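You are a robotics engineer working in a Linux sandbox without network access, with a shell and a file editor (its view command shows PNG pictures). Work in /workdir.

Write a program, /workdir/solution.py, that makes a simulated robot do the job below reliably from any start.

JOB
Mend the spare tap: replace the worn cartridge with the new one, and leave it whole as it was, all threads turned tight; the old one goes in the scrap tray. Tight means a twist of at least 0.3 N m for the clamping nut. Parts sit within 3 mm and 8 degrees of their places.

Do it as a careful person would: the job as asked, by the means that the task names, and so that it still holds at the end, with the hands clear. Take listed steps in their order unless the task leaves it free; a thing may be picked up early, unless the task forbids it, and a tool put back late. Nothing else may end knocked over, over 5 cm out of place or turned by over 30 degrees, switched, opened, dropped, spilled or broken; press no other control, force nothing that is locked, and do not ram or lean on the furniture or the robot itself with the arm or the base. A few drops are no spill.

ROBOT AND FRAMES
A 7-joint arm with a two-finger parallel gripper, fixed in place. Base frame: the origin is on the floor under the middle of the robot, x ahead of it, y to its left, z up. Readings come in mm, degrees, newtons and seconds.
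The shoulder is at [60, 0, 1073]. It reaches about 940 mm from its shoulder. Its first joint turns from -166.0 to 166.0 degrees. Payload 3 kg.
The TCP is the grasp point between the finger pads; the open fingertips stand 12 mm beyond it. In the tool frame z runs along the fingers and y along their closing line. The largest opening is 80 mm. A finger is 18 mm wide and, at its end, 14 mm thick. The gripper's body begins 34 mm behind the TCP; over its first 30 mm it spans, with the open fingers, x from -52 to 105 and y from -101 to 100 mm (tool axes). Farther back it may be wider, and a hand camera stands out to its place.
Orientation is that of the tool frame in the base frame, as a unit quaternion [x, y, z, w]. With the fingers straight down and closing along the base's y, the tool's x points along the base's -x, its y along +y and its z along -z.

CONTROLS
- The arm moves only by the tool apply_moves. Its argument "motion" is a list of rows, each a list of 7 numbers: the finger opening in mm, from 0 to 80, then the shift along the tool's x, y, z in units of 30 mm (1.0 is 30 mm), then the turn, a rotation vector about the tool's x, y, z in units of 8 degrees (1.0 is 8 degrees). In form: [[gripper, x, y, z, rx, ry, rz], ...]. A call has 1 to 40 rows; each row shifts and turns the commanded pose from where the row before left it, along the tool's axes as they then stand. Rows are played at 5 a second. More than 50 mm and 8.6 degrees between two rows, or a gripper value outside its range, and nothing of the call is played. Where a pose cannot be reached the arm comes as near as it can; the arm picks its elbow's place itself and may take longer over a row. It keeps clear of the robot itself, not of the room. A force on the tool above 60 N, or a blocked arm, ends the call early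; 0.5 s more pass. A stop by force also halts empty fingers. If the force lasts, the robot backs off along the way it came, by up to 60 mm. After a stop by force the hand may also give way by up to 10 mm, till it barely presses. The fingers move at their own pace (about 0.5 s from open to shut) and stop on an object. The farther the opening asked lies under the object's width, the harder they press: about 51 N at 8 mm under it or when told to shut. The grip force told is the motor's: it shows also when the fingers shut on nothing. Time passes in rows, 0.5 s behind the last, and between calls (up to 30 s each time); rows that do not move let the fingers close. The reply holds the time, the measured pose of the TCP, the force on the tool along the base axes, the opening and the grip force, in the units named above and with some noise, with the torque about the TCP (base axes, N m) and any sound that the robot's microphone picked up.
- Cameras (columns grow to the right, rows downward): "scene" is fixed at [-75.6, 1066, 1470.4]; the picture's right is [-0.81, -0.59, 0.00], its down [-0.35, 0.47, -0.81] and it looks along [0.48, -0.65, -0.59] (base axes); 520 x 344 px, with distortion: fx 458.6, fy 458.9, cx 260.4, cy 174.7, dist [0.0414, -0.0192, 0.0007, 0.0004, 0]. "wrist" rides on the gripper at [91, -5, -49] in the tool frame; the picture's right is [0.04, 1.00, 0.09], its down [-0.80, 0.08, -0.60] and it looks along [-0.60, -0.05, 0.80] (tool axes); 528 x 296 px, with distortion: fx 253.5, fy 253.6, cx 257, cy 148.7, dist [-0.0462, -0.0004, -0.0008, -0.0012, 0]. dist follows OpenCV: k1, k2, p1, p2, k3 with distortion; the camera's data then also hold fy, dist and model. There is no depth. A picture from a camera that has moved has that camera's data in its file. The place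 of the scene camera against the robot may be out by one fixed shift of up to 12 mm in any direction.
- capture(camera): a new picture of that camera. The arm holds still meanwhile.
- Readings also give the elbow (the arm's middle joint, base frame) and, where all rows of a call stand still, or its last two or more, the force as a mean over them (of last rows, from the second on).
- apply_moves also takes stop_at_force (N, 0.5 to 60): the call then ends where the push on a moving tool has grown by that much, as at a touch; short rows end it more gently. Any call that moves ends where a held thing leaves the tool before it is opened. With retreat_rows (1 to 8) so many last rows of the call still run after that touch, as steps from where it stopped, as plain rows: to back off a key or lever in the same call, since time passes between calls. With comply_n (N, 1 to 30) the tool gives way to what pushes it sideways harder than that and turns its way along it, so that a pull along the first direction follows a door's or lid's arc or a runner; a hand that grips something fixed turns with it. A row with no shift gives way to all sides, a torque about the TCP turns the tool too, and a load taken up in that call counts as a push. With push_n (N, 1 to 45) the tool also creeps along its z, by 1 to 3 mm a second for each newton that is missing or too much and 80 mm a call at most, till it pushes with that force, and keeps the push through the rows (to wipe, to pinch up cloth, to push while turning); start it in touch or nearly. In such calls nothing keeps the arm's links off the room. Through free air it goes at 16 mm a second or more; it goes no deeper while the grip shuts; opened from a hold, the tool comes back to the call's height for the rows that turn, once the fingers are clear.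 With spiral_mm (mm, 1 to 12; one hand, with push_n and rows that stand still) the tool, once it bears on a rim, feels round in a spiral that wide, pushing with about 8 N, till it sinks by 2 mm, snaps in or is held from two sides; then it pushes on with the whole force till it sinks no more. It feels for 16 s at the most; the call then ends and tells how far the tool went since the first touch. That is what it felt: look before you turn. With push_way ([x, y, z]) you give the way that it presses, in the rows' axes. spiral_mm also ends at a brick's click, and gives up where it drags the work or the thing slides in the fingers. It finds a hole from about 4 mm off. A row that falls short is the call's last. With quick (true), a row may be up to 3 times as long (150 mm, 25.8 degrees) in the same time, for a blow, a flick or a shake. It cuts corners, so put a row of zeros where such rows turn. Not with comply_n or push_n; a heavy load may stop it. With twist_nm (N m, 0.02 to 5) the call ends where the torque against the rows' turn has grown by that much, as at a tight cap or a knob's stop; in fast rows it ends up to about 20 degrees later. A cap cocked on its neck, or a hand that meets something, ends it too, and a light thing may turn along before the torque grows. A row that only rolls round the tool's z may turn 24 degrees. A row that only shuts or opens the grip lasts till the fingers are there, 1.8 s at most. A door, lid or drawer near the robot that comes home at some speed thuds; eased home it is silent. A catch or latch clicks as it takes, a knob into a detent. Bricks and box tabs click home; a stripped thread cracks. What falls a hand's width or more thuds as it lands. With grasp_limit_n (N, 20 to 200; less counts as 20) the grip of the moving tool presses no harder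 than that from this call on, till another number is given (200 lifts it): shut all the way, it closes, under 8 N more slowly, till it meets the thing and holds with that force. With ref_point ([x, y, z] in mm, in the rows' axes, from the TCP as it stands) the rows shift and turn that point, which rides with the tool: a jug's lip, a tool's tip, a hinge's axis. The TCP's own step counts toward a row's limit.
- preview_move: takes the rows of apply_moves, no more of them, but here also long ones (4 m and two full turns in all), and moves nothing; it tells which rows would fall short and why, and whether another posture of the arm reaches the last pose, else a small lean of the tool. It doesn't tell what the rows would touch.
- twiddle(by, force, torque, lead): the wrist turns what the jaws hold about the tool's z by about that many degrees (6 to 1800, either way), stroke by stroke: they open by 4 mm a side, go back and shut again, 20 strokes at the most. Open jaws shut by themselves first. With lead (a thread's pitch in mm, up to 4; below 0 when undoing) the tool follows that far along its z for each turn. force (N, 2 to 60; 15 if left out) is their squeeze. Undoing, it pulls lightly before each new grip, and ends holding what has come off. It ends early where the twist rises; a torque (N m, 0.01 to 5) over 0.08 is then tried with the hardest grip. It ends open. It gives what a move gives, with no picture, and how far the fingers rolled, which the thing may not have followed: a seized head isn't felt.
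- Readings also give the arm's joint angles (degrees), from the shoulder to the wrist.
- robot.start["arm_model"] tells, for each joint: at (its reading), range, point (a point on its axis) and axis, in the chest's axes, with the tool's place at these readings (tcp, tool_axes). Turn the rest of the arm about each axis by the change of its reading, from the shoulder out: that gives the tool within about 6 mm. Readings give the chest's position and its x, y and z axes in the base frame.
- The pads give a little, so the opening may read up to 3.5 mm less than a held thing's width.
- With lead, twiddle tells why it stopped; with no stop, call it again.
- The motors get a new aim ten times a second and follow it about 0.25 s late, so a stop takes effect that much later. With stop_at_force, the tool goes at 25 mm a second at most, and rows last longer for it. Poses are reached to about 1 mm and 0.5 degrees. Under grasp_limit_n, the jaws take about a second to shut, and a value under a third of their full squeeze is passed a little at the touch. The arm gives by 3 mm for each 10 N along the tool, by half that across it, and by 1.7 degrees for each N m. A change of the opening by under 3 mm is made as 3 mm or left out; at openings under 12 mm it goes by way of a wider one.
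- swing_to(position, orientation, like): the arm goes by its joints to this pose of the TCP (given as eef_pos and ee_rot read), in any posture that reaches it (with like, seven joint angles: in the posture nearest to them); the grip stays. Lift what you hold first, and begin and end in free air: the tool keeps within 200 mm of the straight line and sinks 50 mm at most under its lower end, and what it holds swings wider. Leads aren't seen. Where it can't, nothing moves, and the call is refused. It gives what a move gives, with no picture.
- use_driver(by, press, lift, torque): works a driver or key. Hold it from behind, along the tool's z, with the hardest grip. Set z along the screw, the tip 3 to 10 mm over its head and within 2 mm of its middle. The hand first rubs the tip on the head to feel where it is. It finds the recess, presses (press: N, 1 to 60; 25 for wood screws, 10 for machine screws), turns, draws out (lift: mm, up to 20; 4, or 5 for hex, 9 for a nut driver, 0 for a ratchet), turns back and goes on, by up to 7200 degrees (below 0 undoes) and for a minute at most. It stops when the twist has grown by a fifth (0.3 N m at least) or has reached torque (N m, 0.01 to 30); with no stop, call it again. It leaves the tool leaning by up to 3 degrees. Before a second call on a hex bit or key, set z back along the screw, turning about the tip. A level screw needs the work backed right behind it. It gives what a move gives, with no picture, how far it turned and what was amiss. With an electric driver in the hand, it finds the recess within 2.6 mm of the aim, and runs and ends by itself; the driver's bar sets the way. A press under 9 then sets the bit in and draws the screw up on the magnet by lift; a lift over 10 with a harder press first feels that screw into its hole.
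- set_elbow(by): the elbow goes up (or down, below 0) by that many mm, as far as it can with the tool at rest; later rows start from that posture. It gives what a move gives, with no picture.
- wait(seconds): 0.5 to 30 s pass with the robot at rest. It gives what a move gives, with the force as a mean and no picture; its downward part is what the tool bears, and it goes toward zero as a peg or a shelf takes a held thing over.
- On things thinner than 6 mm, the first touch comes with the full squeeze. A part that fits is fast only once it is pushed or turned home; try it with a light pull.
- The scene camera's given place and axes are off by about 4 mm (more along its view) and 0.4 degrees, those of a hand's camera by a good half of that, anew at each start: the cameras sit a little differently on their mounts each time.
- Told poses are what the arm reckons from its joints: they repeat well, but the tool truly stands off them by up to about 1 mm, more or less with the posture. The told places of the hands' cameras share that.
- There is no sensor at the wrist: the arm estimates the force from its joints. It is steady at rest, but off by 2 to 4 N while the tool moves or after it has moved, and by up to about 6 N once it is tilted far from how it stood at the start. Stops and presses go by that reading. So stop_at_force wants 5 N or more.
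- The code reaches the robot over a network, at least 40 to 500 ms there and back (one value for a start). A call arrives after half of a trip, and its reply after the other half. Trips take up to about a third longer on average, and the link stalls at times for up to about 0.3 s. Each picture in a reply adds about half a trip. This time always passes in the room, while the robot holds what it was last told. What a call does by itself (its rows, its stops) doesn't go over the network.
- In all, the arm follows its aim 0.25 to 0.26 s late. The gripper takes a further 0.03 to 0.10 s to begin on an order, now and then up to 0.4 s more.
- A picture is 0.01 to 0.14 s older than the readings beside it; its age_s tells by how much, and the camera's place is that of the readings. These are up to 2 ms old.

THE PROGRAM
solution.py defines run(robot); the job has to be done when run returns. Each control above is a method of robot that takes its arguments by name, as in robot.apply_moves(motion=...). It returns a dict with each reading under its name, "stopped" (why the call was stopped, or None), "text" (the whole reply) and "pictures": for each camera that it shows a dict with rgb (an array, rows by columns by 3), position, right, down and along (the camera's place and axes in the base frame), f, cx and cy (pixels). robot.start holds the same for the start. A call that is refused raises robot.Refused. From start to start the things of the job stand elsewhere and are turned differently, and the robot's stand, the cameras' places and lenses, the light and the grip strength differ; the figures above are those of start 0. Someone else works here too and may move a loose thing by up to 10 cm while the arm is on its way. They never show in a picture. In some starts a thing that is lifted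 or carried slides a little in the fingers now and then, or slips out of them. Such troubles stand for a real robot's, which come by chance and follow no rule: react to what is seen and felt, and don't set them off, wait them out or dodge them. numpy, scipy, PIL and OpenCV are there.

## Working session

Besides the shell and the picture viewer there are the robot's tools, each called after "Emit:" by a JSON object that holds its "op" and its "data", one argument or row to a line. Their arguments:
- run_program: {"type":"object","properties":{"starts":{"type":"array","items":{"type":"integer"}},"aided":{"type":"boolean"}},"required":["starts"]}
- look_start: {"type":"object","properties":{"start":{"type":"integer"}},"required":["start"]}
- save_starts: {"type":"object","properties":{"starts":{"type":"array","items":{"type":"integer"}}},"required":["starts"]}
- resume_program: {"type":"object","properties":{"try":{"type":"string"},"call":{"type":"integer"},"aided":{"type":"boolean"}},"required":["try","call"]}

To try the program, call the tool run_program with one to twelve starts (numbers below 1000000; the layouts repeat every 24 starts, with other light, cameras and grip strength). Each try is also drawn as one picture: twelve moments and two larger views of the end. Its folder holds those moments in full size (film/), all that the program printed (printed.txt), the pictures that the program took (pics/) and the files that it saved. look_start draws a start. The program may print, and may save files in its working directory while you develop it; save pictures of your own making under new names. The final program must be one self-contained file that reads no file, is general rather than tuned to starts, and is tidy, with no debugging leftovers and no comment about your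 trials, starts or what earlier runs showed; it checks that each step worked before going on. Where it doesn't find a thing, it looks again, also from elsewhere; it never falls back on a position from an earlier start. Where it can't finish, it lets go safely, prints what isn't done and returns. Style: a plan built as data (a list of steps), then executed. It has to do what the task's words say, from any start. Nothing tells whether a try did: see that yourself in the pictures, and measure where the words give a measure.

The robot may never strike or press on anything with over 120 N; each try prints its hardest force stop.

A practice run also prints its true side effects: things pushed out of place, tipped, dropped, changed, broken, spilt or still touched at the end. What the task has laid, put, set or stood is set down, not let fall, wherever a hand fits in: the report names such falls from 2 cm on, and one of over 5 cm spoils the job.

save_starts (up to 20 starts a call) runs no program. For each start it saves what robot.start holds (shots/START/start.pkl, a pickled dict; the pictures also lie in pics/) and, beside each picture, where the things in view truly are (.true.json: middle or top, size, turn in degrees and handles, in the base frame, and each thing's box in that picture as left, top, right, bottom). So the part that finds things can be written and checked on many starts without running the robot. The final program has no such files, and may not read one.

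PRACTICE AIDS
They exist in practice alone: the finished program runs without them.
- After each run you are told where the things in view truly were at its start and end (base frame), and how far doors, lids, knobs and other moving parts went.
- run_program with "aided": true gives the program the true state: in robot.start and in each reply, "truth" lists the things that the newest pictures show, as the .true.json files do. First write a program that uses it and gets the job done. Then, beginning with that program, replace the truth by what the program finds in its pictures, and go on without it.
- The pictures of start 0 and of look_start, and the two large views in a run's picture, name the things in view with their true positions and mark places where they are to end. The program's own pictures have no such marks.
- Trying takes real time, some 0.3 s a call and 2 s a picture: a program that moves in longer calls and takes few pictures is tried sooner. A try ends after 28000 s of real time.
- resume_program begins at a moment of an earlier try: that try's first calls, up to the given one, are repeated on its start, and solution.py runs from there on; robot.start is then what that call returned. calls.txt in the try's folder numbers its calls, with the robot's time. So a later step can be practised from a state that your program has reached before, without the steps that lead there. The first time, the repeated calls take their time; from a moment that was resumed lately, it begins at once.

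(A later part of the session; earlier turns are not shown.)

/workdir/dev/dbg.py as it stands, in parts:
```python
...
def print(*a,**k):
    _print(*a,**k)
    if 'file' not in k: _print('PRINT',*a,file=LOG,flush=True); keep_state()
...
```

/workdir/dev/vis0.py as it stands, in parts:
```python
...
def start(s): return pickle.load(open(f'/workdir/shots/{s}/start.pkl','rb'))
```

View /workdir/runs/034_start101/film.png

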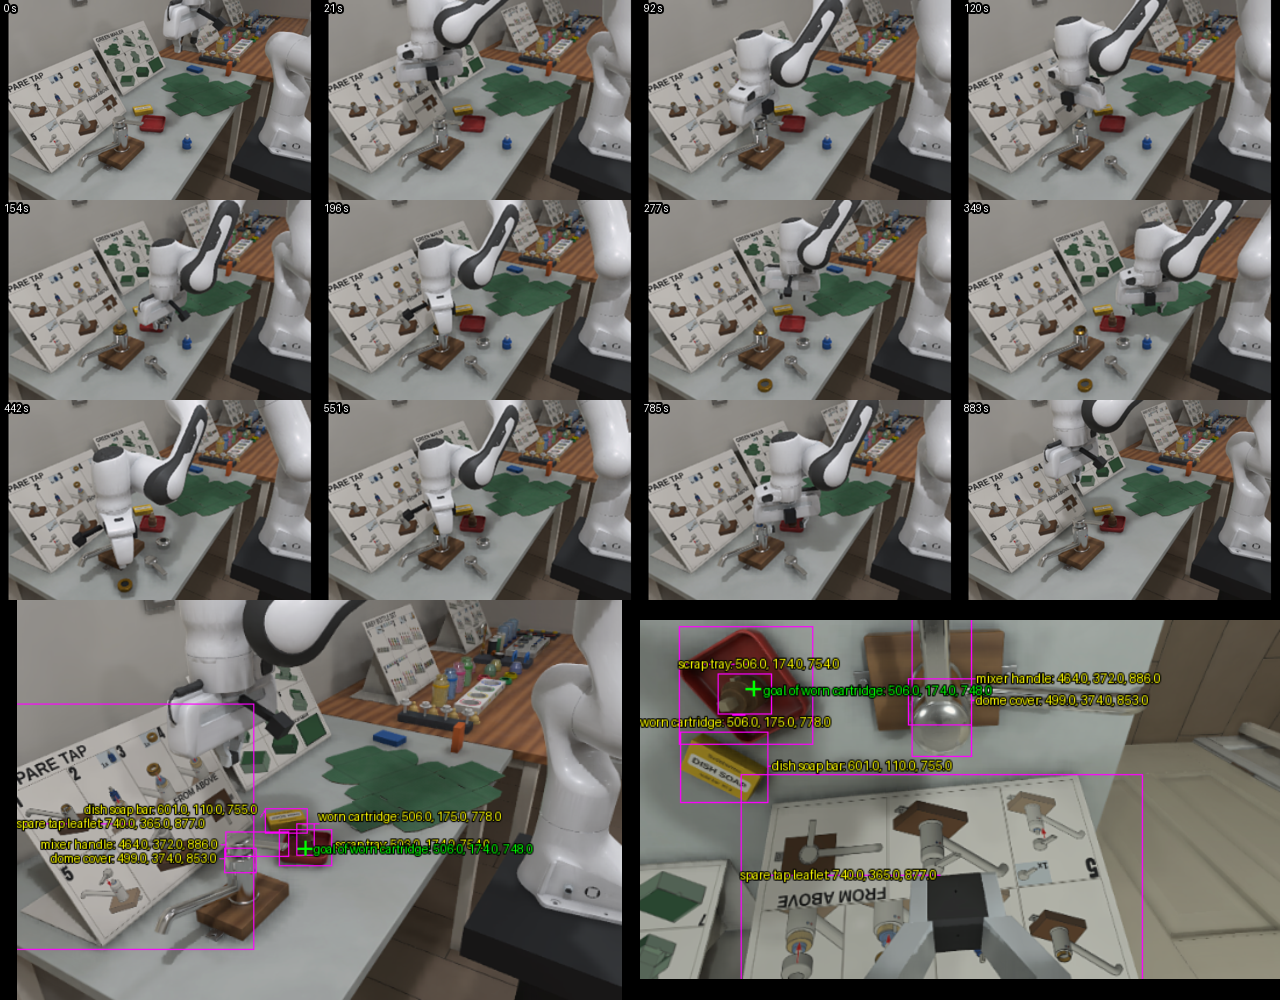

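```bash
cd /workdir; ls runs/034_start101 runs/034_start101/film; ls runs/034_start101/pics | wc -l
```

```text
runs/034_start101:
calls.txt
film
film.png
pics
printed.txt
solution.py

runs/034_start101/film:
00_0s.png
01_21s.png
02_92s.png
03_120s.png
04_154s.png
05_196s.png
06_277s.png
07_349s.png
08_442s.png
09_551s.png
10_785s.png
11_883s.png
128
```

Emit:
{"op": "run_program", "data": {
  "starts": [1008,1033,1058,1083,1108,1134,1159,1184,1209,1235]
}}

```text
start 1008: the program ran to its end; ended at 833 s after 386 calls; force stops 0; side effects: none; picture: runs/035_start1008/film.png
truly, at the start (base frame, mm): new cartridge middle [334.0, 485.0, 766.0], turned -143.0 degrees; dome cover middle [472.0, 559.0, 842.0], turned -86.0 degrees; mixer handle middle [438.0, 557.0, 873.0], turned -86.0 degrees; scrap tray top [502.0, 383.0, 741.0], turned -84.0 degrees
truly, at the end (base frame, mm): dome cover middle [472.0, 559.0, 842.0], turned -87.0 degrees; mixer handle middle [438.0, 557.0, 873.0], turned -86.0 degrees; worn cartridge middle [501.0, 383.0, 770.0], turned -86.0 degrees; scrap tray top [502.0, 383.0, 741.0], turned -84.0 degrees; spare tap leaflet middle [666.0, 531.0, 870.0], turned -82.0 degrees; scrap tray middle [502.0, 383.0, 748.0], turned -84.0 degrees
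truly, parts that move: green mailer left inner wall turns from 90 (shut) to 0 (open) degrees: 0 at the start, 0 to 0 on the way, 0 at the end; green mailer left wall top turns from 90 (shut) to 0 (open) degrees: 0 at the start, 0 to 0 on the way, 0 at the end; green mailer left outer wall turns from 90 (shut) to 0 (open) degrees: 0 at the start, 0 to 0 on the way, 0 at the end; green mailer left back ear turns from 90 (shut) to 0 (open) degrees: 0 at the start, 0 to 0 on the way, 0 at the end; green mailer left front ear turns from 90 (shut) to 0 (open) degrees: -0 at the start, -0 to -0 on the way, -0 at the end; green mailer left lid wing turns from 90 (shut) to 0 (open) degrees: 0 at the start, 0 to 0 on the way, 0 at the end; green mailer lid turns from 90 (shut) to 0 (open) degrees: -0 at the start, -0 to -0 on the way, -0 at the end; green mailer back wall turns from 90 (shut) to 0 (open) degrees: -0 at the start, -0 to -0 on the way, -0 at the end
the nut bore a twist of 0.80 N m
the tap is mended

start 1033: the program ran to its end; ended at 863 s after 385 calls; force stops 0; side effects: none; picture: runs/035_start1033/film.png
truly, at the start (base frame, mm): new cartridge middle [277.0, 573.0, 763.0], turned -103.0 degrees; dome cover middle [433.0, 630.0, 843.0], turned -77.0 degrees; mixer handle middle [398.0, 623.0, 876.0], turned -77.0 degrees; scrap tray top [446.0, 450.0, 737.0], turned -23.0 degrees; green mailer left front ear middle [312.0, 193.0, 735.0], turned to -0.0 degrees (shut 90.0, open 0.0); green mailer left outer wall middle [399.0, 225.0, 735.0], turned to 0.0 degrees (shut 90.0, open 0.0); green mailer left wall top middle [389.0, 258.0, 735.0], turned to 0.0 degrees (shut 90.0, open 0.0); green mailer left inner wall middle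 [380.0, 291.0, 735.0], turned to 0.0 degrees (shut 90.0, open 0.0); green mailer middle [435.0, 95.0, 735.0], turned -74.0 degrees; green mailer front wall middle [346.0, 70.0, 735.0], turned to 0.0 degrees (shut 90.0, open 0.0); green mailer left back ear middle [489.0, 242.0, 735.0], turned to 0.0 degrees (shut 90.0, open 0.0)
truly, at the end (base frame, mm): dome cover middle [433.0, 630.0, 843.0], turned -78.0 degrees; mixer handle middle [398.0, 622.0, 876.0], turned -77.0 degrees; worn cartridge middle [444.0, 451.0, 767.0], turned -77.0 degrees; scrap tray top [446.0, 451.0, 737.0], turned -23.0 degrees; spare tap leaflet middle [643.0, 637.0, 866.0], turned -66.0 degrees; scrap tray middle [446.0, 451.0, 744.0], turned -23.0 degrees; dish soap bar middle [588.0, 364.0, 769.0], turned -67.0 degrees; green mailer left inner wall middle [380.0, 291.0, 735.0], turned to 0.0 degrees (shut 90.0, open 0.0)
truly, parts that move: green mailer left front ear turns from 90 (shut) to 0 (open) degrees: -0 at the start, -0 to -0 on the way, -0 at the end; green mailer left outer wall turns from 90 (shut) to 0 (open) degrees: 0 at the start, 0 to 0 on the way, 0 at the end; green mailer left wall top turns from 90 (shut) to 0 (open) degrees: 0 at the start, 0 to 0 on the way, 0 at the end; green mailer left inner wall turns from 90 (shut) to 0 (open) degrees: 0 at the start, 0 to 0 on the way, 0 at the end; green mailer front wall turns from 90 (shut) to 0 (open) degrees: 0 at the start, 0 to 0 on the way, 0 at the end; green mailer left back ear turns from 90 (shut) to 0 (open) degrees: 0 at the start, 0 to 0 on the way, 0 at the end; green mailer left lid wing turns from 90 (shut) to 0 (open) degrees: 0 at the start, 0 to 0 on the way, 0 at the end; green mailer back wall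 turns from 90 (shut) to 0 (open) degrees: -0 at the start, -0 to -0 on the way, -0 at the end
the nut bore a twist of 0.60 N m
the tap is mended

start 1058: the program ran to its end; ended at 807 s after 376 calls; force stops 0; side effects: none; picture: runs/035_start1058/film.png
truly, at the start (base frame, mm): new cartridge middle [454.0, 511.0, 780.0], turned -139.0 degrees; dome cover middle [411.0, 647.0, 861.0], turned -60.0 degrees; mixer handle middle [380.0, 629.0, 894.0], turned -60.0 degrees; scrap tray top [291.0, 571.0, 753.0], turned -133.0 degrees; green mailer left front ear middle [525.0, 284.0, 751.0], turned to -0.0 degrees (shut 90.0, open 0.0); green mailer left wall top middle [612.0, 335.0, 751.0], turned to 0.0 degrees (shut 90.0, open 0.0); green mailer left outer wall middle [616.0, 300.0, 751.0], turned to 0.0 degrees (shut 90.0, open 0.0); green mailer front wall middle [535.0, 157.0, 751.0], turned to 0.0 degrees (shut 90.0, open 0.0); green mailer left inner wall middle [609.0, 369.0, 751.0], turned to 0.0 degrees (shut 90.0, open 0.0); dish soap bar middle [609.0, 439.0, 760.0], turned 4.0 degrees
truly, at the end (base frame, mm): dome cover middle [411.0, 647.0, 861.0], turned -59.0 degrees; mixer handle middle [381.0, 628.0, 894.0], turned -58.0 degrees; worn cartridge middle [288.0, 571.0, 784.0], turned -60.0 degrees; scrap tray top [291.0, 572.0, 753.0], turned -133.0 degrees; spare tap leaflet middle [582.0, 723.0, 882.0], turned -65.0 degrees; scrap tray middle [291.0, 572.0, 760.0], turned -133.0 degrees; dish soap bar middle [609.0, 439.0, 760.0], turned 4.0 degrees; green mailer left inner wall middle [609.0, 369.0, 751.0], turned to 0.0 degrees (shut 90.0, open 0.0)
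truly, parts that move: green mailer left front ear turns from 90 (shut) to 0 (open) degrees: -0 at the start, -0 to -0 on the way, -0 at the end; green mailer left wall top turns from 90 (shut) to 0 (open) degrees: 0 at the start, 0 to 0 on the way, 0 at the end; green mailer left outer wall turns from 90 (shut) to 0 (open) degrees: 0 at the start, 0 to 0 on the way, 0 at the end; green mailer front wall turns from 90 (shut) to 0 (open) degrees: 0 at the start, 0 to 0 on the way, 0 at the end; green mailer left inner wall turns from 90 (shut) to 0 (open) degrees: 0 at the start, 0 to 0 on the way, 0 at the end; green mailer left back ear turns from 90 (shut) to 0 (open) degrees: 0 at the start, 0 to 0 on the way, 0 at the end; green mailer back wall turns from 90 (shut) to 0 (open) degrees: -0 at the start, -0 to -0 on the way, -0 at the end; green mailer left lid wing turns from 90 (shut) to 0 (open) degrees: 0 at the start, 0 to 0 on the way, 0 at the end
unscrew the nut and put it aside: the fingers did not close on the nut
the nut bore a twist of 0.70 N m
the tap is mended

start 1083: the program ran to its end; ended at 806 s after 391 calls; force stops 0; side effects: none; picture: runs/035_start1083/film.png
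truly, at the start (base frame, mm): new cartridge middle [116.0, 499.0, 770.0], turned 103.0 degrees; dome cover middle [216.0, 667.0, 850.0], turned -60.0 degrees; mixer handle middle [186.0, 649.0, 883.0], turned -60.0 degrees; scrap tray top [207.0, 420.0, 744.0], turned 100.0 degrees; scrap tray middle [207.0, 420.0, 750.0], turned 100.0 degrees; green mailer left front ear middle [318.0, 263.0, 741.0], turned to -0.0 degrees (shut 90.0, open 0.0); green mailer left inner wall middle [409.0, 341.0, 741.0], turned to 0.0 degrees (shut 90.0, open 0.0); dish soap bar middle [439.0, 454.0, 751.0], turned 35.0 degrees; green mailer left wall top middle [409.0, 307.0, 741.0], turned to 0.0 degrees (shut 90.0, open 0.0)
truly, at the end (base frame, mm): dome cover middle [216.0, 667.0, 850.0], turned -59.0 degrees; mixer handle middle [186.0, 648.0, 883.0], turned -58.0 degrees; worn cartridge middle [205.0, 418.0, 774.0], turned -59.0 degrees; scrap tray top [208.0, 422.0, 744.0], turned 100.0 degrees; spare tap leaflet middle [377.0, 722.0, 873.0], turned -61.0 degrees; scrap tray middle [208.0, 422.0, 750.0], turned 100.0 degrees; dish soap bar middle [439.0, 454.0, 751.0], turned 35.0 degrees
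truly, parts that move: green mailer left front ear turns from 90 (shut) to 0 (open) degrees: -0 at the start, -0 to -0 on the way, -0 at the end; green mailer left inner wall turns from 90 (shut) to 0 (open) degrees: 0 at the start, 0 to 0 on the way, 0 at the end; green mailer left wall top turns from 90 (shut) to 0 (open) degrees: 0 at the start, 0 to 0 on the way, 0 at the end; green mailer left outer wall turns from 90 (shut) to 0 (open) degrees: 0 at the start, 0 to 0 on the way, 0 at the end; green mailer front wall turns from 90 (shut) to 0 (open) degrees: 0 at the start, 0 to 0 on the way, 0 at the end; green mailer left back ear turns from 90 (shut) to 0 (open) degrees: 0 at the start, 0 to 0 on the way, 0 at the end; green mailer back wall turns from 90 (shut) to 0 (open) degrees: -0 at the start, -0 to -0 on the way, -0 at the end
the nut bore a twist of 0.75 N m
the tap is mended

start 1108: the program ran to its end; ended at 931 s after 404 calls; force stops 0; side effects: none; picture: runs/035_start1108/film.png
truly, at the start (base frame, mm): new cartridge middle [339.0, 416.0, 764.0], turned -33.0 degrees; dome cover middle [498.0, 493.0, 843.0], turned -91.0 degrees; mixer handle middle [463.0, 494.0, 875.0], turned -91.0 degrees; scrap tray top [416.0, 296.0, 738.0], turned -34.0 degrees; green mailer left inner wall middle [439.0, 129.0, 736.0], turned to 0.0 degrees (shut 90.0, open 0.0); green mailer left wall top middle [429.0, 96.0, 736.0], turned to 0.0 degrees (shut 90.0, open 0.0); green mailer left outer wall middle [420.0, 63.0, 736.0], turned to 0.0 degrees (shut 90.0, open 0.0)
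truly, at the end (base frame, mm): dome cover middle [498.0, 493.0, 843.0], turned -91.0 degrees; mixer handle middle [463.0, 493.0, 875.0], turned -90.0 degrees; worn cartridge middle [413.0, 295.0, 768.0], turned -91.0 degrees; scrap tray top [416.0, 296.0, 738.0], turned -34.0 degrees; spare tap leaflet middle [749.0, 475.0, 867.0], turned -81.0 degrees; scrap tray middle [416.0, 296.0, 745.0], turned -34.0 degrees
truly, parts that move: green mailer left inner wall turns from 90 (shut) to 0 (open) degrees: 0 at the start, 0 to 0 on the way, 0 at the end; green mailer left wall top turns from 90 (shut) to 0 (open) degrees: 0 at the start, 0 to 0 on the way, 0 at the end; green mailer left outer wall turns from 90 (shut) to 0 (open) degrees: 0 at the start, 0 to 0 on the way, 0 at the end; green mailer left front ear turns from 90 (shut) to 0 (open) degrees: -0 at the start, -0 to -0 on the way, -0 at the end; green mailer left back ear turns from 90 (shut) to 0 (open) degrees: 0 at the start, 0 to 0 on the way, 0 at the end; green mailer left lid wing turns from 90 (shut) to 0 (open) degrees: 0 at the start, 0 to 0 on the way, 0 at the end; green mailer front wall turns from 90 (shut) to 0 (open) degrees: 0 at the start, 0 to 0 on the way, 0 at the end; green mailer back wall turns from 90 (shut) to 0 (open) degrees: -0 at the start, -0 to -0 on the way, -0 at the end
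the nut bore a twist of 0.60 N m
the tap is mended

start 1134: the program ran to its end; ended at 805 s after 372 calls; force stops 0; side effects: none; picture: runs/035_start1134/film.png
truly, at the start (base frame, mm): new cartridge middle [409.0, 406.0, 766.0], turned 54.0 degrees; dome cover middle [490.0, 447.0, 846.0], turned -90.0 degrees; mixer handle middle [455.0, 447.0, 880.0], turned -90.0 degrees; scrap tray top [366.0, 239.0, 739.0], turned -18.0 degrees; scrap tray middle [366.0, 239.0, 746.0], turned -18.0 degrees; spare tap leaflet middle [730.0, 404.0, 868.0], turned -92.0 degrees; dish soap bar middle [573.0, 155.0, 747.0], turned -58.0 degrees; green mailer left lid wing middle [533.0, 52.0, 737.0], turned to 0.0 degrees (shut 90.0, open 0.0)
truly, at the end (base frame, mm): dome cover middle [490.0, 447.0, 846.0], turned -91.0 degrees; mixer handle middle [455.0, 446.0, 880.0], turned -89.0 degrees; worn cartridge middle [366.0, 239.0, 770.0], turned -91.0 degrees; scrap tray top [367.0, 240.0, 739.0], turned -18.0 degrees; spare tap leaflet middle [730.0, 404.0, 868.0], turned -92.0 degrees; scrap tray middle [367.0, 240.0, 746.0], turned -18.0 degrees; dish soap bar middle [573.0, 155.0, 747.0], turned -58.0 degrees
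truly, parts that move: green mailer left lid wing turns from 90 (shut) to 0 (open) degrees: 0 at the start, 0 to 0 on the way, 0 at the end; green mailer left inner wall turns from 90 (shut) to 0 (open) degrees: 0 at the start, 0 to 0 on the way, 0 at the end; green mailer left wall top turns from 90 (shut) to 0 (open) degrees: 0 at the start, 0 to 0 on the way, 0 at the end; green mailer left back ear turns from 90 (shut) to 0 (open) degrees: 0 at the start, 0 to 0 on the way, 0 at the end; green mailer left outer wall turns from 90 (shut) to 0 (open) degrees: 0 at the start, 0 to 0 on the way, 0 at the end; green mailer left front ear turns from 90 (shut) to 0 (open) degrees: -0 at the start, -0 to -0 on the way, -0 at the end; green mailer lid turns from 90 (shut) to 0 (open) degrees: -0 at the start, -0 to -0 on the way, -0 at the end; green mailer back wall turns from 90 (shut) to 0 (open) degrees: -0 at the start, -0 to -0 on the way, -0 at the end
the nut bore a twist of 0.66 N m
the tap is mended

start 1159: the program ran to its end; ended at 973 s after 429 calls; force stops 0; side effects: none; picture: runs/035_start1159/film.png
truly, at the start (base frame, mm): new cartridge middle [347.0, 599.0, 774.0], turned 51.0 degrees; dome cover middle [474.0, 571.0, 856.0], turned -82.0 degrees; mixer handle middle [438.0, 565.0, 890.0], turned -82.0 degrees; scrap tray top [418.0, 338.0, 747.0], turned -42.0 degrees; green mailer left front ear middle [389.0, 165.0, 745.0], turned to -0.0 degrees (shut 90.0, open 0.0); green mailer left outer wall middle [481.0, 166.0, 745.0], turned to 0.0 degrees (shut 90.0, open 0.0); green mailer left wall top middle [484.0, 200.0, 745.0], turned to 0.0 degrees (shut 90.0, open 0.0); green mailer left inner wall middle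 [487.0, 235.0, 745.0], turned to 0.0 degrees (shut 90.0, open 0.0); green mailer left back ear middle [572.0, 151.0, 745.0], turned to 0.0 degrees (shut 90.0, open 0.0); green mailer front wall middle [378.0, 38.0, 745.0], turned to 0.0 degrees (shut 90.0, open 0.0); green mailer middle [471.0, 31.0, 745.0], turned -94.0 degrees; scrap tray middle [418.0, 338.0, 754.0], turned -42.0 degrees; dish soap bar middle [636.0, 221.0, 754.0], turned -6.0 degrees; green mailer back wall middle [564.0, 24.0, 745.0], turned to -0.0 degrees (shut 90.0, open 0.0); green mailer left lid wing middle [665.0, 132.0, 745.0], turned to 0.0 degrees (shut 90.0, open 0.0)
truly, at the end (base frame, mm): dome cover middle [474.0, 571.0, 856.0], turned -82.0 degrees; mixer handle middle [438.0, 565.0, 890.0], turned -82.0 degrees; worn cartridge middle [415.0, 338.0, 778.0], turned -81.0 degrees; scrap tray top [418.0, 338.0, 747.0], turned -42.0 degrees; spare tap leaflet middle [709.0, 590.0, 876.0], turned -81.0 degrees; scrap tray middle [418.0, 338.0, 754.0], turned -42.0 degrees; green mailer left inner wall middle [487.0, 235.0, 745.0], turned to 0.0 degrees (shut 90.0, open 0.0)
truly, parts that move: green mailer left front ear turns from 90 (shut) to 0 (open) degrees: -0 at the start, -0 to -0 on the way, -0 at the end; green mailer left outer wall turns from 90 (shut) to 0 (open) degrees: 0 at the start, 0 to 0 on the way, 0 at the end; green mailer left wall top turns from 90 (shut) to 0 (open) degrees: 0 at the start, 0 to 0 on the way, 0 at the end; green mailer left inner wall turns from 90 (shut) to 0 (open) degrees: 0 at the start, 0 to 0 on the way, 0 at the end; green mailer left back ear turns from 90 (shut) to 0 (open) degrees: 0 at the start, 0 to 0 on the way, 0 at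 the end; green mailer front wall turns from 90 (shut) to 0 (open) degrees: 0 at the start, 0 to 0 on the way, 0 at the end; green mailer back wall turns from 90 (shut) to 0 (open) degrees: -0 at the start, -0 to -0 on the way, -0 at the end; green mailer left lid wing turns from 90 (shut) to 0 (open) degrees: 0 at the start, 0 to 0 on the way, 0 at the end
looking for the nut
the nut bore a twist of 0.73 N m
the tap is mended

start 1184: the program ran to its end; ended at 898 s after 406 calls; force stops 0; side effects: none; picture: runs/035_start1184/film.png
truly, at the start (base frame, mm): new cartridge middle [188.0, 467.0, 768.0], turned 100.0 degrees; dome cover middle [233.0, 651.0, 848.0], turned -55.0 degrees; mixer handle middle [204.0, 631.0, 881.0], turned -55.0 degrees; scrap tray top [282.0, 392.0, 742.0], turned 77.0 degrees
truly, at the end (base frame, mm): 
the nut bore a twist of 0.58 N m
the tap is mended

start 1209: the program ran to its end; ended at 920 s after 456 calls; force stops 0; side effects: none; picture: runs/035_start1209/film.png
truly, at the start (base frame, mm): new cartridge middle [186.0, 354.0, 775.0], turned -118.0 degrees; dome cover middle [182.0, 644.0, 854.0], turned -57.0 degrees; mixer handle middle [153.0, 625.0, 887.0], turned -57.0 degrees; scrap tray top [229.0, 490.0, 749.0], turned -56.0 degrees; green mailer middle [380.0, 135.0, 747.0], turned -50.0 degrees; green mailer left outer wall middle [294.0, 239.0, 747.0], turned to 0.0 degrees (shut 90.0, open 0.0); green mailer left back ear middle [369.0, 292.0, 747.0], turned to 0.0 degrees (shut 90.0, open 0.0); green mailer left wall top middle [272.0, 266.0, 747.0], turned to 0.0 degrees (shut 90.0, open 0.0); green mailer back wall middle [452.0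, 195.0, 747.0], turned to -0.0 degrees (shut 90.0, open 0.0)
truly, at the end (base frame, mm): 
truly, parts that move: green mailer left outer wall turns from 90 (shut) to 0 (open) degrees: 0 at the start, 0 to 0 on the way, 0 at the end; green mailer left back ear turns from 90 (shut) to 0 (open) degrees: 0 at the start, 0 to 0 on the way, 0 at the end; green mailer left wall top turns from 90 (shut) to 0 (open) degrees: 0 at the start, 0 to 0 on the way, 0 at the end; green mailer back wall turns from 90 (shut) to 0 (open) degrees: -0 at the start, -0 to -0 on the way, -0 at the end
the nut bore a twist of 0.66 N m
looking for the dome
the tap is mended

start 1235: the program ran to its end; ended at 1060 s after 420 calls; force stops 0; side effects: none; picture: runs/035_start1235/film.png
truly, at the start (base frame, mm): new cartridge middle [658.0, -118.0, 769.0], turned -79.0 degrees; dome cover middle [734.0, -47.0, 845.0], turned -135.0 degrees; mixer handle middle [709.0, -23.0, 877.0], turned -135.0 degrees; scrap tray top [595.0, 25.0, 741.0], turned -47.0 degrees; green mailer left wall top middle [391.0, -249.0, 739.0], turned to 0.0 degrees (shut 90.0, open 0.0); green mailer left inner wall middle [415.0, -225.0, 739.0], turned to 0.0 degrees (shut 90.0, open 0.0); green mailer left outer wall middle [366.0, -274.0, 739.0], turned to 0.0 degrees (shut 90.0, open 0.0); dish soap bar middle [514.0, -331.0, 748.0], turned -19.0 degrees; green mailer left back ear middle [424.0, -345.0, 739.0], turned to 0.0 degrees (shut 90.0, open 0.0); green mailer left front ear middle [296.0, -214.0, 739.0], turned to -0.0 degrees (shut 90.0, open 0.0); green mailer left lid wing middle [482.0, -420.0, 739.0], turned to 0.0 degrees (shut 90.0, open 0.0); green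 mailer middle [269.0, -368.0, 739.0], turned -136.0 degrees; green mailer back wall middle [335.0, -435.0, 739.0], turned to -0.0 degrees (shut 90.0, open 0.0); green mailer front wall middle [204.0, -302.0, 739.0], turned to 0.0 degrees (shut 90.0, open 0.0); green mailer lid middle [398.0, -500.0, 739.0], turned to -0.0 degrees (shut 90.0, open 0.0)
truly, at the end (base frame, mm): dome cover middle [734.0, -47.0, 845.0], turned -134.0 degrees; mixer handle middle [708.0, -24.0, 877.0], turned -132.0 degrees; worn cartridge middle [595.0, 25.0, 771.0], turned -135.0 degrees; scrap tray top [595.0, 25.0, 741.0], turned -47.0 degrees; spare tap leaflet middle [845.0, -200.0, 870.0], turned -139.0 degrees; scrap tray middle [595.0, 25.0, 748.0], turned -47.0 degrees
truly, parts that move: green mailer left wall top turns from 90 (shut) to 0 (open) degrees: 0 at the start, 0 to 0 on the way, 0 at the end; green mailer left inner wall turns from 90 (shut) to 0 (open) degrees: 0 at the start, 0 to 0 on the way, 0 at the end; green mailer left outer wall turns from 90 (shut) to 0 (open) degrees: 0 at the start, 0 to 0 on the way, 0 at the end; green mailer left back ear turns from 90 (shut) to 0 (open) degrees: 0 at the start, 0 to 0 on the way, 0 at the end; green mailer left front ear turns from 90 (shut) to 0 (open) degrees: -0 at the start, -0 to -0 on the way, -0 at the end; green mailer left lid wing turns from 90 (shut) to 0 (open) degrees: 0 at the start, 0 to 0 on the way, 0 at the end; green mailer back wall turns from 90 (shut) to 0 (open) degrees: -0 at the start, -0 to -0 on the way, -0 at the end; green mailer front wall turns from 90 (shut) to 0 (open) degrees: 0 at the start, 0 to 0 on the way, 0 at the end
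the nut bore a twist of 0.62 N m
the tap is mended
```

View /workdir/runs/035_start1184/film.png

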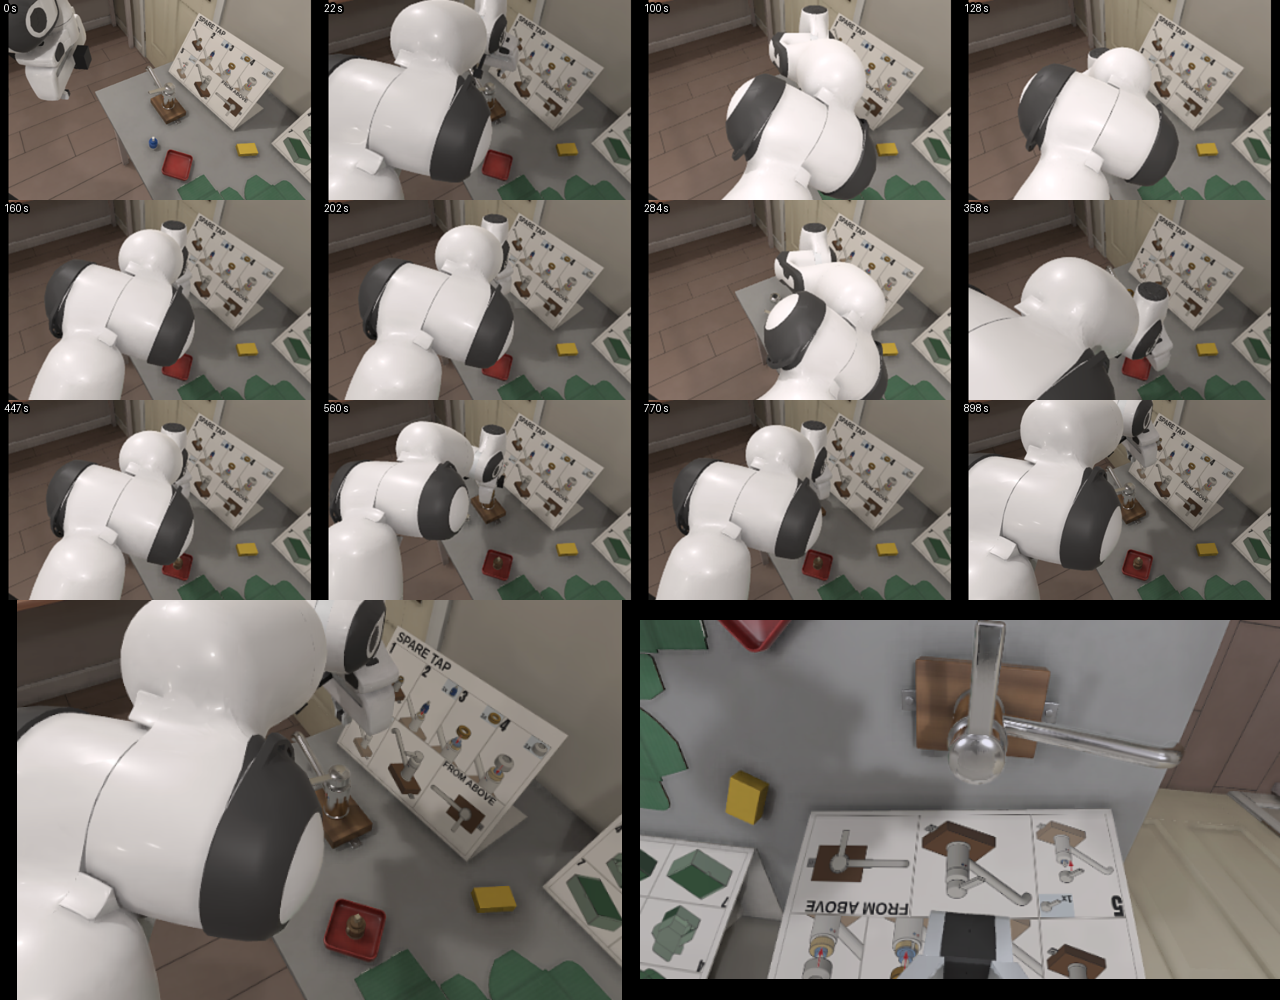

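View /workdir/runs/035_start1209/film.png

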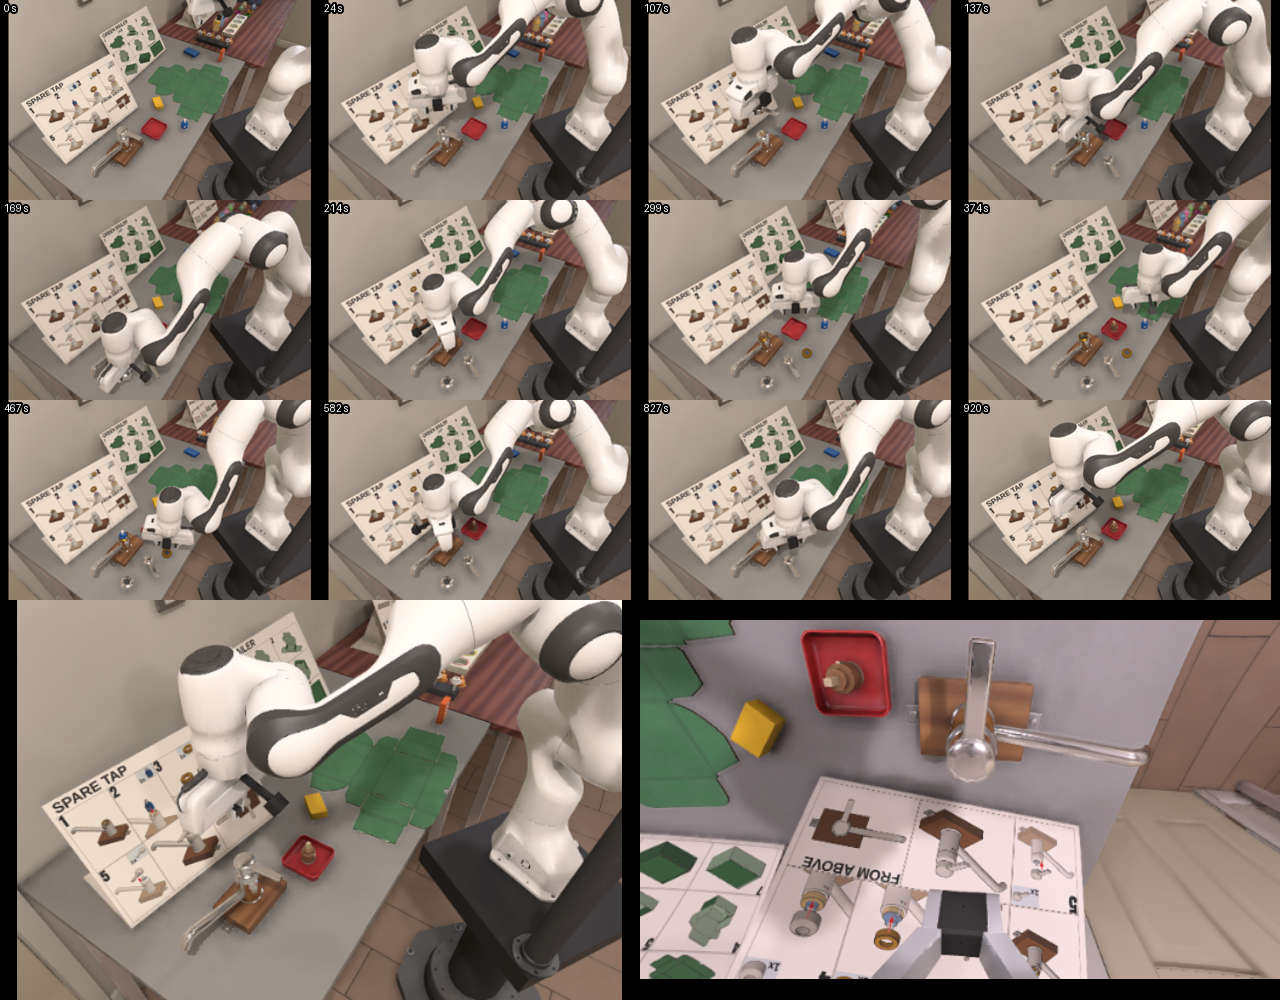

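```bash
cd /workdir; for s in 1184 1209 1235; do ls runs/035_start$s/film | tail -2; ls runs/035_start$s/pics | tail -2; tail -2 runs/035_start$s/calls.txt; done; df -h /workdir | tail -1
```

```text
10_770s.png
11_898s.png
432_wrist.json
432_wrist.png
405 895.4 s apply_moves
406 897.8 s apply_moves
10_827s.png
11_920s.png
483_wrist.json
483_wrist.png
455 917.8 s apply_moves
456 920.0 s apply_moves
10_985s.png
11_1060s.png
448_wrist.json
448_wrist.png
419 1057.3 s apply_moves
420 1059.8 s apply_moves
/dev/vda        252G  5.0G   77G   7% /
```

```bash
cd /workdir; awk 'NR>=80&&NR<=165{printf "%s:%.1f%s ",$1,$2-p,($4=="capture"?"c":"")} {p=$2}' runs/035_start1058/calls.txt; echo; grep -c slipped runs/031_*/printed.txt runs/025_*/printed.txt | sed 's/runs.//;s/.printed.txt//' | tr '\n' ' '; grep -h "did not close" runs/0[23]*/printed.txt | sort | uniq -c
```

```text
80:2.6 81:2.5 82:1.4 83:4.2 84:0.9 85:0.8 86:1.3 87:2.2 88:3.1 89:1.4 90:4.3 91:0.8 92:0.8 93:1.3 94:1.8 95:3.1 96:1.4 97:4.3 98:0.8 99:0.9 100:1.2 101:1.8 102:3.1 103:0.9 104:1.4 105:4.2 106:1.0 107:1.3 108:0.8 109:0.8 110:0.9 111:0.8 112:0.9 113:1.2 114:2.1 115:8.7 116:1.9 117:0.1c 118:1.7 119:3.9 120:1.5 121:2.2 122:4.5 123:0.1c 124:3.6 125:0.1c 126:3.6 127:0.1c 128:3.5 129:0.2c 130:2.7 131:1.5 132:6.9 133:0.8 134:5.4 135:1.0 136:1.4 137:2.7 138:0.8 139:1.5 140:0.8 141:0.8 142:0.9 143:0.8 144:0.9 145:1.2 146:1.6 147:3.3 148:0.1c 149:1.8 150:3.8 151:1.3 152:2.2 153:2.7 154:0.1c 155:3.6 156:0.1c 157:3.6 158:0.1c 159:3.6 160:0.1c 161:4.5 162:0.2c 163:3.5 164:0.2c 165:3.5 
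031_start14:0 031_start16:0 031_start18:0 031_start19:0 031_start20:0 031_start21:0 031_start22:0 031_start23:0 025_start0:0 025_start12:0 025_start13:0 025_start14:1 025_start15:0 025_start16:4 025_start17:1 025_start9:0       1 unscrew the nut and put it aside: the fingers did not close on the nut
```

```bash
cd /workdir; awk 'NR>=48&&NR<=82{printf "%s:%.1f%s ",$1,$2-p,($4=="capture"?"c":"")} {p=$2}' runs/035_start1058/calls.txt; echo; for f in runs/0{18,19,20,21,22,23,24,25,31}_*/printed.txt; do echo "$f: $(grep -v -e mended -e 'bore a twist' $f | cut -c1-90 | head -2 | tr '\n' '|')"; done | sed 's/runs.//;s/.printed.txt//'
```

```text
48:2.2 49:1.3 50:6.6 51:1.1 52:1.4 53:2.7 54:1.4 55:0.9 56:0.8 57:0.8 58:0.9 59:0.8 60:1.3 61:2.2 62:4.0 63:0.1c 64:1.8 65:3.8 66:1.3 67:2.2 68:3.9 69:4.1 70:1.0 71:2.6 72:2.5 73:1.6 74:1.7 75:1.2 76:1.5 77:2.6 78:6.1 79:1.1 80:2.6 81:2.5 82:1.4 
018_start10: 
018_start2: 
018_start5: looking for the handle|
019_start2: [-0.1, -0.03, -0.06, -0.13, 0.06, -0.04] 0.0 -36.0 False|[0.22, 0.23, 0.21, 0.05, 0.08, 0.35, 0.26, 0.25] 20.1 -38.0 False|
020_start10: [0.02, 0.05, 0.04, 0.02, 0.11, 0.13] 0.1 93.0 False|[0.02, 0.31, 0.32, 0.4, 0.19, 0.26, 0.02, 0.43] 19.1 93.0 False|
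021_start1: put the worn cartridge in the scrap tray: the fingers slid off the worn cartridge|screw the nut tight: the nut does not go on|
021_start11: looking for the new cartridge|looking for the new cartridge|
021_start17: put the worn cartridge in the scrap tray: the arm did not get where it was sent (it fell s|looking for the worn cartridge|
021_start3: 
021_start4: pull the dome off and put it aside: it slipped out of the fingers|
021_start6: pull the handle off and put it aside: it slipped out of the fingers|press the new cartridge in: the arm did not get where it was sent (it fell short)|
022_start6: [[-164.0, 164.0], [-99.0, 99.0], [-164.0, 164.0], [6.0, 174.0], [-164.0, 164.0], [-33.0, 1|start [403.1, 404.8, 847.7] [157, -56, -106, 128, -75, 57, 76] [343.9, -33.8, 1231.1] t 38|
023_start11: 
023_start17: pull the handle off and put it aside: it slipped in the fingers|press the handle on: it slipped in the fingers|
023_start6: pull the handle off and put it aside: it slipped in the fingers|screw the nut tight: it slipped in the fingers|
023_start7: 
023_start8: 
023_start9: unscrew the nut and put it aside: there is no free spot for the nut|unscrew the nut and put it aside: there is no free spot for the nut|
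024_start7: 
025_start0: 
025_start12: press the new cartridge in: the new cartridge is not home|
025_start13: 
025_start14: unscrew the nut and put it aside: it slipped in the fingers|looking for the nut|
025_start15: 
025_start16: pull the dome off and put it aside: it slipped in the fingers|press the dome on: the dome could not be picked up|
025_start17: looking for the new cartridge|screw the nut tight: it slipped in the fingers|
025_start9: press the handle on: the handle does not go on|
031_start14: looking for the handle|looking for the handle|
031_start16: 
031_start18: 
031_start19: 
031_start20: 
031_start21: 
031_start22: 
031_start23: 
```

```bash
cd /workdir; cmp solution.py dev/clean_034.py && cat > solution.py <<'EOF'
def run(robot):
    print(robot.start["text"][:420])
    for _ in range(3):
        r = robot.apply_moves(motion=[[0.0] * 7] * 3)
        print(r["eef_pos"], r["force"], r["width"], r["grip_force"], r["stopped"])
EOF
```

```text
(no output)
```

Emit:
{"op": "resume_program", "data": {
  "try": "035_start1058",
  "call": 73
}}

```text
start 1058: the program ran to its end; ended at 205 s after 3 calls; force stops 0; side effects: tp old is still touched; picture: runs/036_start1058/film.png
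truly, at the start (base frame, mm): new cartridge middle [454.0, 511.0, 780.0], turned -139.0 degrees; dome cover middle [411.0, 647.0, 861.0], turned -60.0 degrees; mixer handle middle [380.0, 629.0, 894.0], turned -60.0 degrees; scrap tray top [291.0, 571.0, 753.0], turned -133.0 degrees; green mailer left front ear middle [525.0, 284.0, 751.0], turned to -0.0 degrees (shut 90.0, open 0.0); green mailer left wall top middle [612.0, 335.0, 751.0], turned to 0.0 degrees (shut 90.0, open 0.0); green mailer left outer wall middle [616.0, 300.0, 751.0], turned to 0.0 degrees (shut 90.0, open 0.0); green mailer front wall middle [535.0, 157.0, 751.0], turned to 0.0 degrees (shut 90.0, open 0.0); green mailer left inner wall middle [609.0, 369.0, 751.0], turned to 0.0 degrees (shut 90.0, open 0.0); dish soap bar middle [609.0, 439.0, 760.0], turned 4.0 degrees
truly, at the end (base frame, mm): new cartridge middle [454.0, 511.0, 780.0], turned -139.0 degrees; clamping nut middle [411.0, 647.0, 860.0], turned -135.0 degrees; dome cover middle [382.0, 468.0, 762.0], turned -60.0 degrees; mixer handle middle [294.0, 708.0, 768.0], turned 90.0 degrees; worn cartridge middle [410.0, 646.0, 861.0], turned -60.0 degrees; scrap tray top [291.0, 571.0, 753.0], turned -133.0 degrees; spare tap leaflet middle [582.0, 723.0, 882.0], turned -65.0 degrees; scrap tray middle [291.0, 571.0, 760.0], turned -133.0 degrees; dish soap bar middle [609.0, 439.0, 760.0], turned 4.0 degrees; green mailer left inner wall middle [609.0, 369.0, 751.0], turned to 0.0 degrees (shut 90.0, open 0.0); green mailer left wall top middle [612.0, 335.0, 751.0], turned to 0.0 degrees (shut 90.0, open 0.0); green mailer left front ear middle [525.0, 284.0, 751.0], turned to -0.0 degrees (shut 90.0, open 0.0);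 green mailer left outer wall middle [616.0, 300.0, 751.0], turned to 0.0 degrees (shut 90.0, open 0.0)
truly, parts that move: green mailer left front ear turns from 90 (shut) to 0 (open) degrees: -0 at the start, -0 to -0 on the way, -0 at the end; green mailer left wall top turns from 90 (shut) to 0 (open) degrees: 0 at the start, 0 to 0 on the way, 0 at the end; green mailer left outer wall turns from 90 (shut) to 0 (open) degrees: 0 at the start, 0 to 0 on the way, 0 at the end; green mailer front wall turns from 90 (shut) to 0 (open) degrees: 0 at the start, 0 to 0 on the way, 0 at the end; green mailer left inner wall turns from 90 (shut) to 0 (open) degrees: 0 at the start, 0 to 0 on the way, 0 at the end; green mailer left back ear turns from 90 (shut) to 0 (open) degrees: 0 at the start, 0 to 0 on the way, 0 at the end; green mailer back wall turns from 90 (shut) to 0 (open) degrees: -0 at the start, -0 to -0 on the way, -0 at the end
clock: 201.5
eef_pos: [410.9, 646.6, 885.4]
ee_rot: [0.2, 0.98, 0.0, -0.001]
force: [0.0, -0.2, 2.6]
mean force: [-0.04, -0.18, 1.51]
torque: [-0.2, 0.1, 0.13]
width: 11.3
grip_force: 43.1
joint angles: [58.3, 45.4, 4.3, 78.3, -3.6, 56.5, 86.4]
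elbow: [203.0, 243.8, 1235.9]
joints allow a turn about the tool's z of: [40.0, -320.0]
chest position: [0.0, -0.1, 1073.0]
chest axes: [[1.0, 0.0, 0.0], [0.0, 1.0, 0.0001], [
[410.9, 646.6, 885.4] [0.0, -0.3, 2.6] 11.3 42.7 None
[410.9, 646.6, 885.4] [0.1, -0.3, 2.7] 11.3 42.6 None
[410.9, 646.6, 885.4] [0.0, -0.3, 2.7] 11.3 42.9 None
```

```bash
cd /workdir; cp dev/clean_034.py solution.py
```

```text
(no output)
```

```bash
cd /workdir; cat > solution.py <<'EOF'
def run(robot):
    print(robot.start["text"][:130], robot.start["stopped"])
    for z in (0, 0, 1.0, 1.0, 2.0, -2.0, 0):
        r = robot.apply_moves(motion=[[29.2, 0, 0, z / 30, 0, 0, 0]] * 2)
        print(z, r["eef_pos"], r["force"], r["width"], r["grip_force"], r["stopped"])
EOF
```

```text
(no output)
```

Emit:
{"op": "resume_program", "data": {
  "try": "035_start1058",
  "call": 69
}}

```text
start 1058: the program ran to its end; ended at 201 s after 7 calls; force stops 0; side effects: the hand isn't clear of tp old; picture: runs/037_start1058/film.png
truly, at the start (base frame, mm): new cartridge middle [454.0, 511.0, 780.0], turned -139.0 degrees; dome cover middle [411.0, 647.0, 861.0], turned -60.0 degrees; mixer handle middle [380.0, 629.0, 894.0], turned -60.0 degrees; scrap tray top [291.0, 571.0, 753.0], turned -133.0 degrees; green mailer left front ear middle [525.0, 284.0, 751.0], turned to -0.0 degrees (shut 90.0, open 0.0); green mailer left wall top middle [612.0, 335.0, 751.0], turned to 0.0 degrees (shut 90.0, open 0.0); green mailer left outer wall middle [616.0, 300.0, 751.0], turned to 0.0 degrees (shut 90.0, open 0.0); green mailer front wall middle [535.0, 157.0, 751.0], turned to 0.0 degrees (shut 90.0, open 0.0); green mailer left inner wall middle [609.0, 369.0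, 751.0], turned to 0.0 degrees (shut 90.0, open 0.0); dish soap bar middle [609.0, 439.0, 760.0], turned 4.0 degrees
truly, at the end (base frame, mm): new cartridge middle [454.0, 511.0, 780.0], turned -139.0 degrees; clamping nut middle [411.0, 647.0, 860.0], turned -135.0 degrees; dome cover middle [382.0, 468.0, 762.0], turned -60.0 degrees; mixer handle middle [294.0, 708.0, 768.0], turned 90.0 degrees; worn cartridge middle [410.0, 646.0, 860.0], turned -60.0 degrees; scrap tray top [291.0, 571.0, 753.0], turned -133.0 degrees; spare tap leaflet middle [582.0, 723.0, 882.0], turned -65.0 degrees; scrap tray middle [291.0, 571.0, 760.0], turned -133.0 degrees; dish soap bar middle [609.0, 439.0, 760.0], turned 4.0 degrees; green mailer left inner wall middle [609.0, 369.0, 751.0], turned to 0.0 degrees (shut 90.0, open 0.0); green mailer left wall top middle [612.0, 335.0, 751.0], turned to 0.0 degrees (shut 90.0, open 0.0); green mailer left front ear middle [525.0, 284.0, 751.0], turned to -0.0 degrees (shut 90.0, open 0.0); green mailer left outer wall middle [616.0, 300.0, 751.0], turned to 0.0 degrees (shut 90.0, open 0.0)
truly, parts that move: green mailer left front ear turns from 90 (shut) to 0 (open) degrees: -0 at the start, -0 to -0 on the way, -0 at the end; green mailer left wall top turns from 90 (shut) to 0 (open) degrees: 0 at the start, 0 to 0 on the way, 0 at the end; green mailer left outer wall turns from 90 (shut) to 0 (open) degrees: 0 at the start, 0 to 0 on the way, 0 at the end; green mailer front wall turns from 90 (shut) to 0 (open) degrees: 0 at the start, 0 to 0 on the way, 0 at the end; green mailer left inner wall turns from 90 (shut) to 0 (open) degrees: 0 at the start, 0 to 0 on the way, 0 at the end; green mailer left back ear turns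 from 90 (shut) to 0 (open) degrees: 0 at the start, 0 to 0 on the way, 0 at the end; green mailer back wall turns from 90 (shut) to 0 (open) degrees: -0 at the start, -0 to -0 on the way, -0 at the end
clock: 193.8
eef_pos: [411.5, 647.4, 896.3]
ee_rot: [-0.26, 0.966, -0.002, 0.0]
force: [-1.9, -0.4, -1.5]
torque: [-0.14, -0.05, 0 stopped in row 17: the force on the tool changed by as much as was asked; the commanded pose now lies on the row's line, as far along as the tool got
0 [411.5, 647.4, 896.3] [-2.0, -0.4, -1.5] 29.8 0.1 None
0 [411.5, 647.4, 896.3] [-1.9, -0.3, -1.6] 29.8 0.0 None
1.0 [411.6, 647.4, 894.3] [-1.5, 0.5, 0.6] 29.8 0.1 None
1.0 [411.6, 647.6, 892.2] [-1.1, -0.6, -0.5] 29.8 0.2 None
2.0 [411.6, 647.6, 888.7] [-1.2, 0.6, -0.1] 29.8 0.1 None
-2.0 [411.4, 647.7, 892.5] [-0.9, 0.2, -2.7] 29.8 0.1 None
0 [411.4, 647.7, 892.3] [-1.0, 0.1, -2.7] 29.8 0.1 None
```

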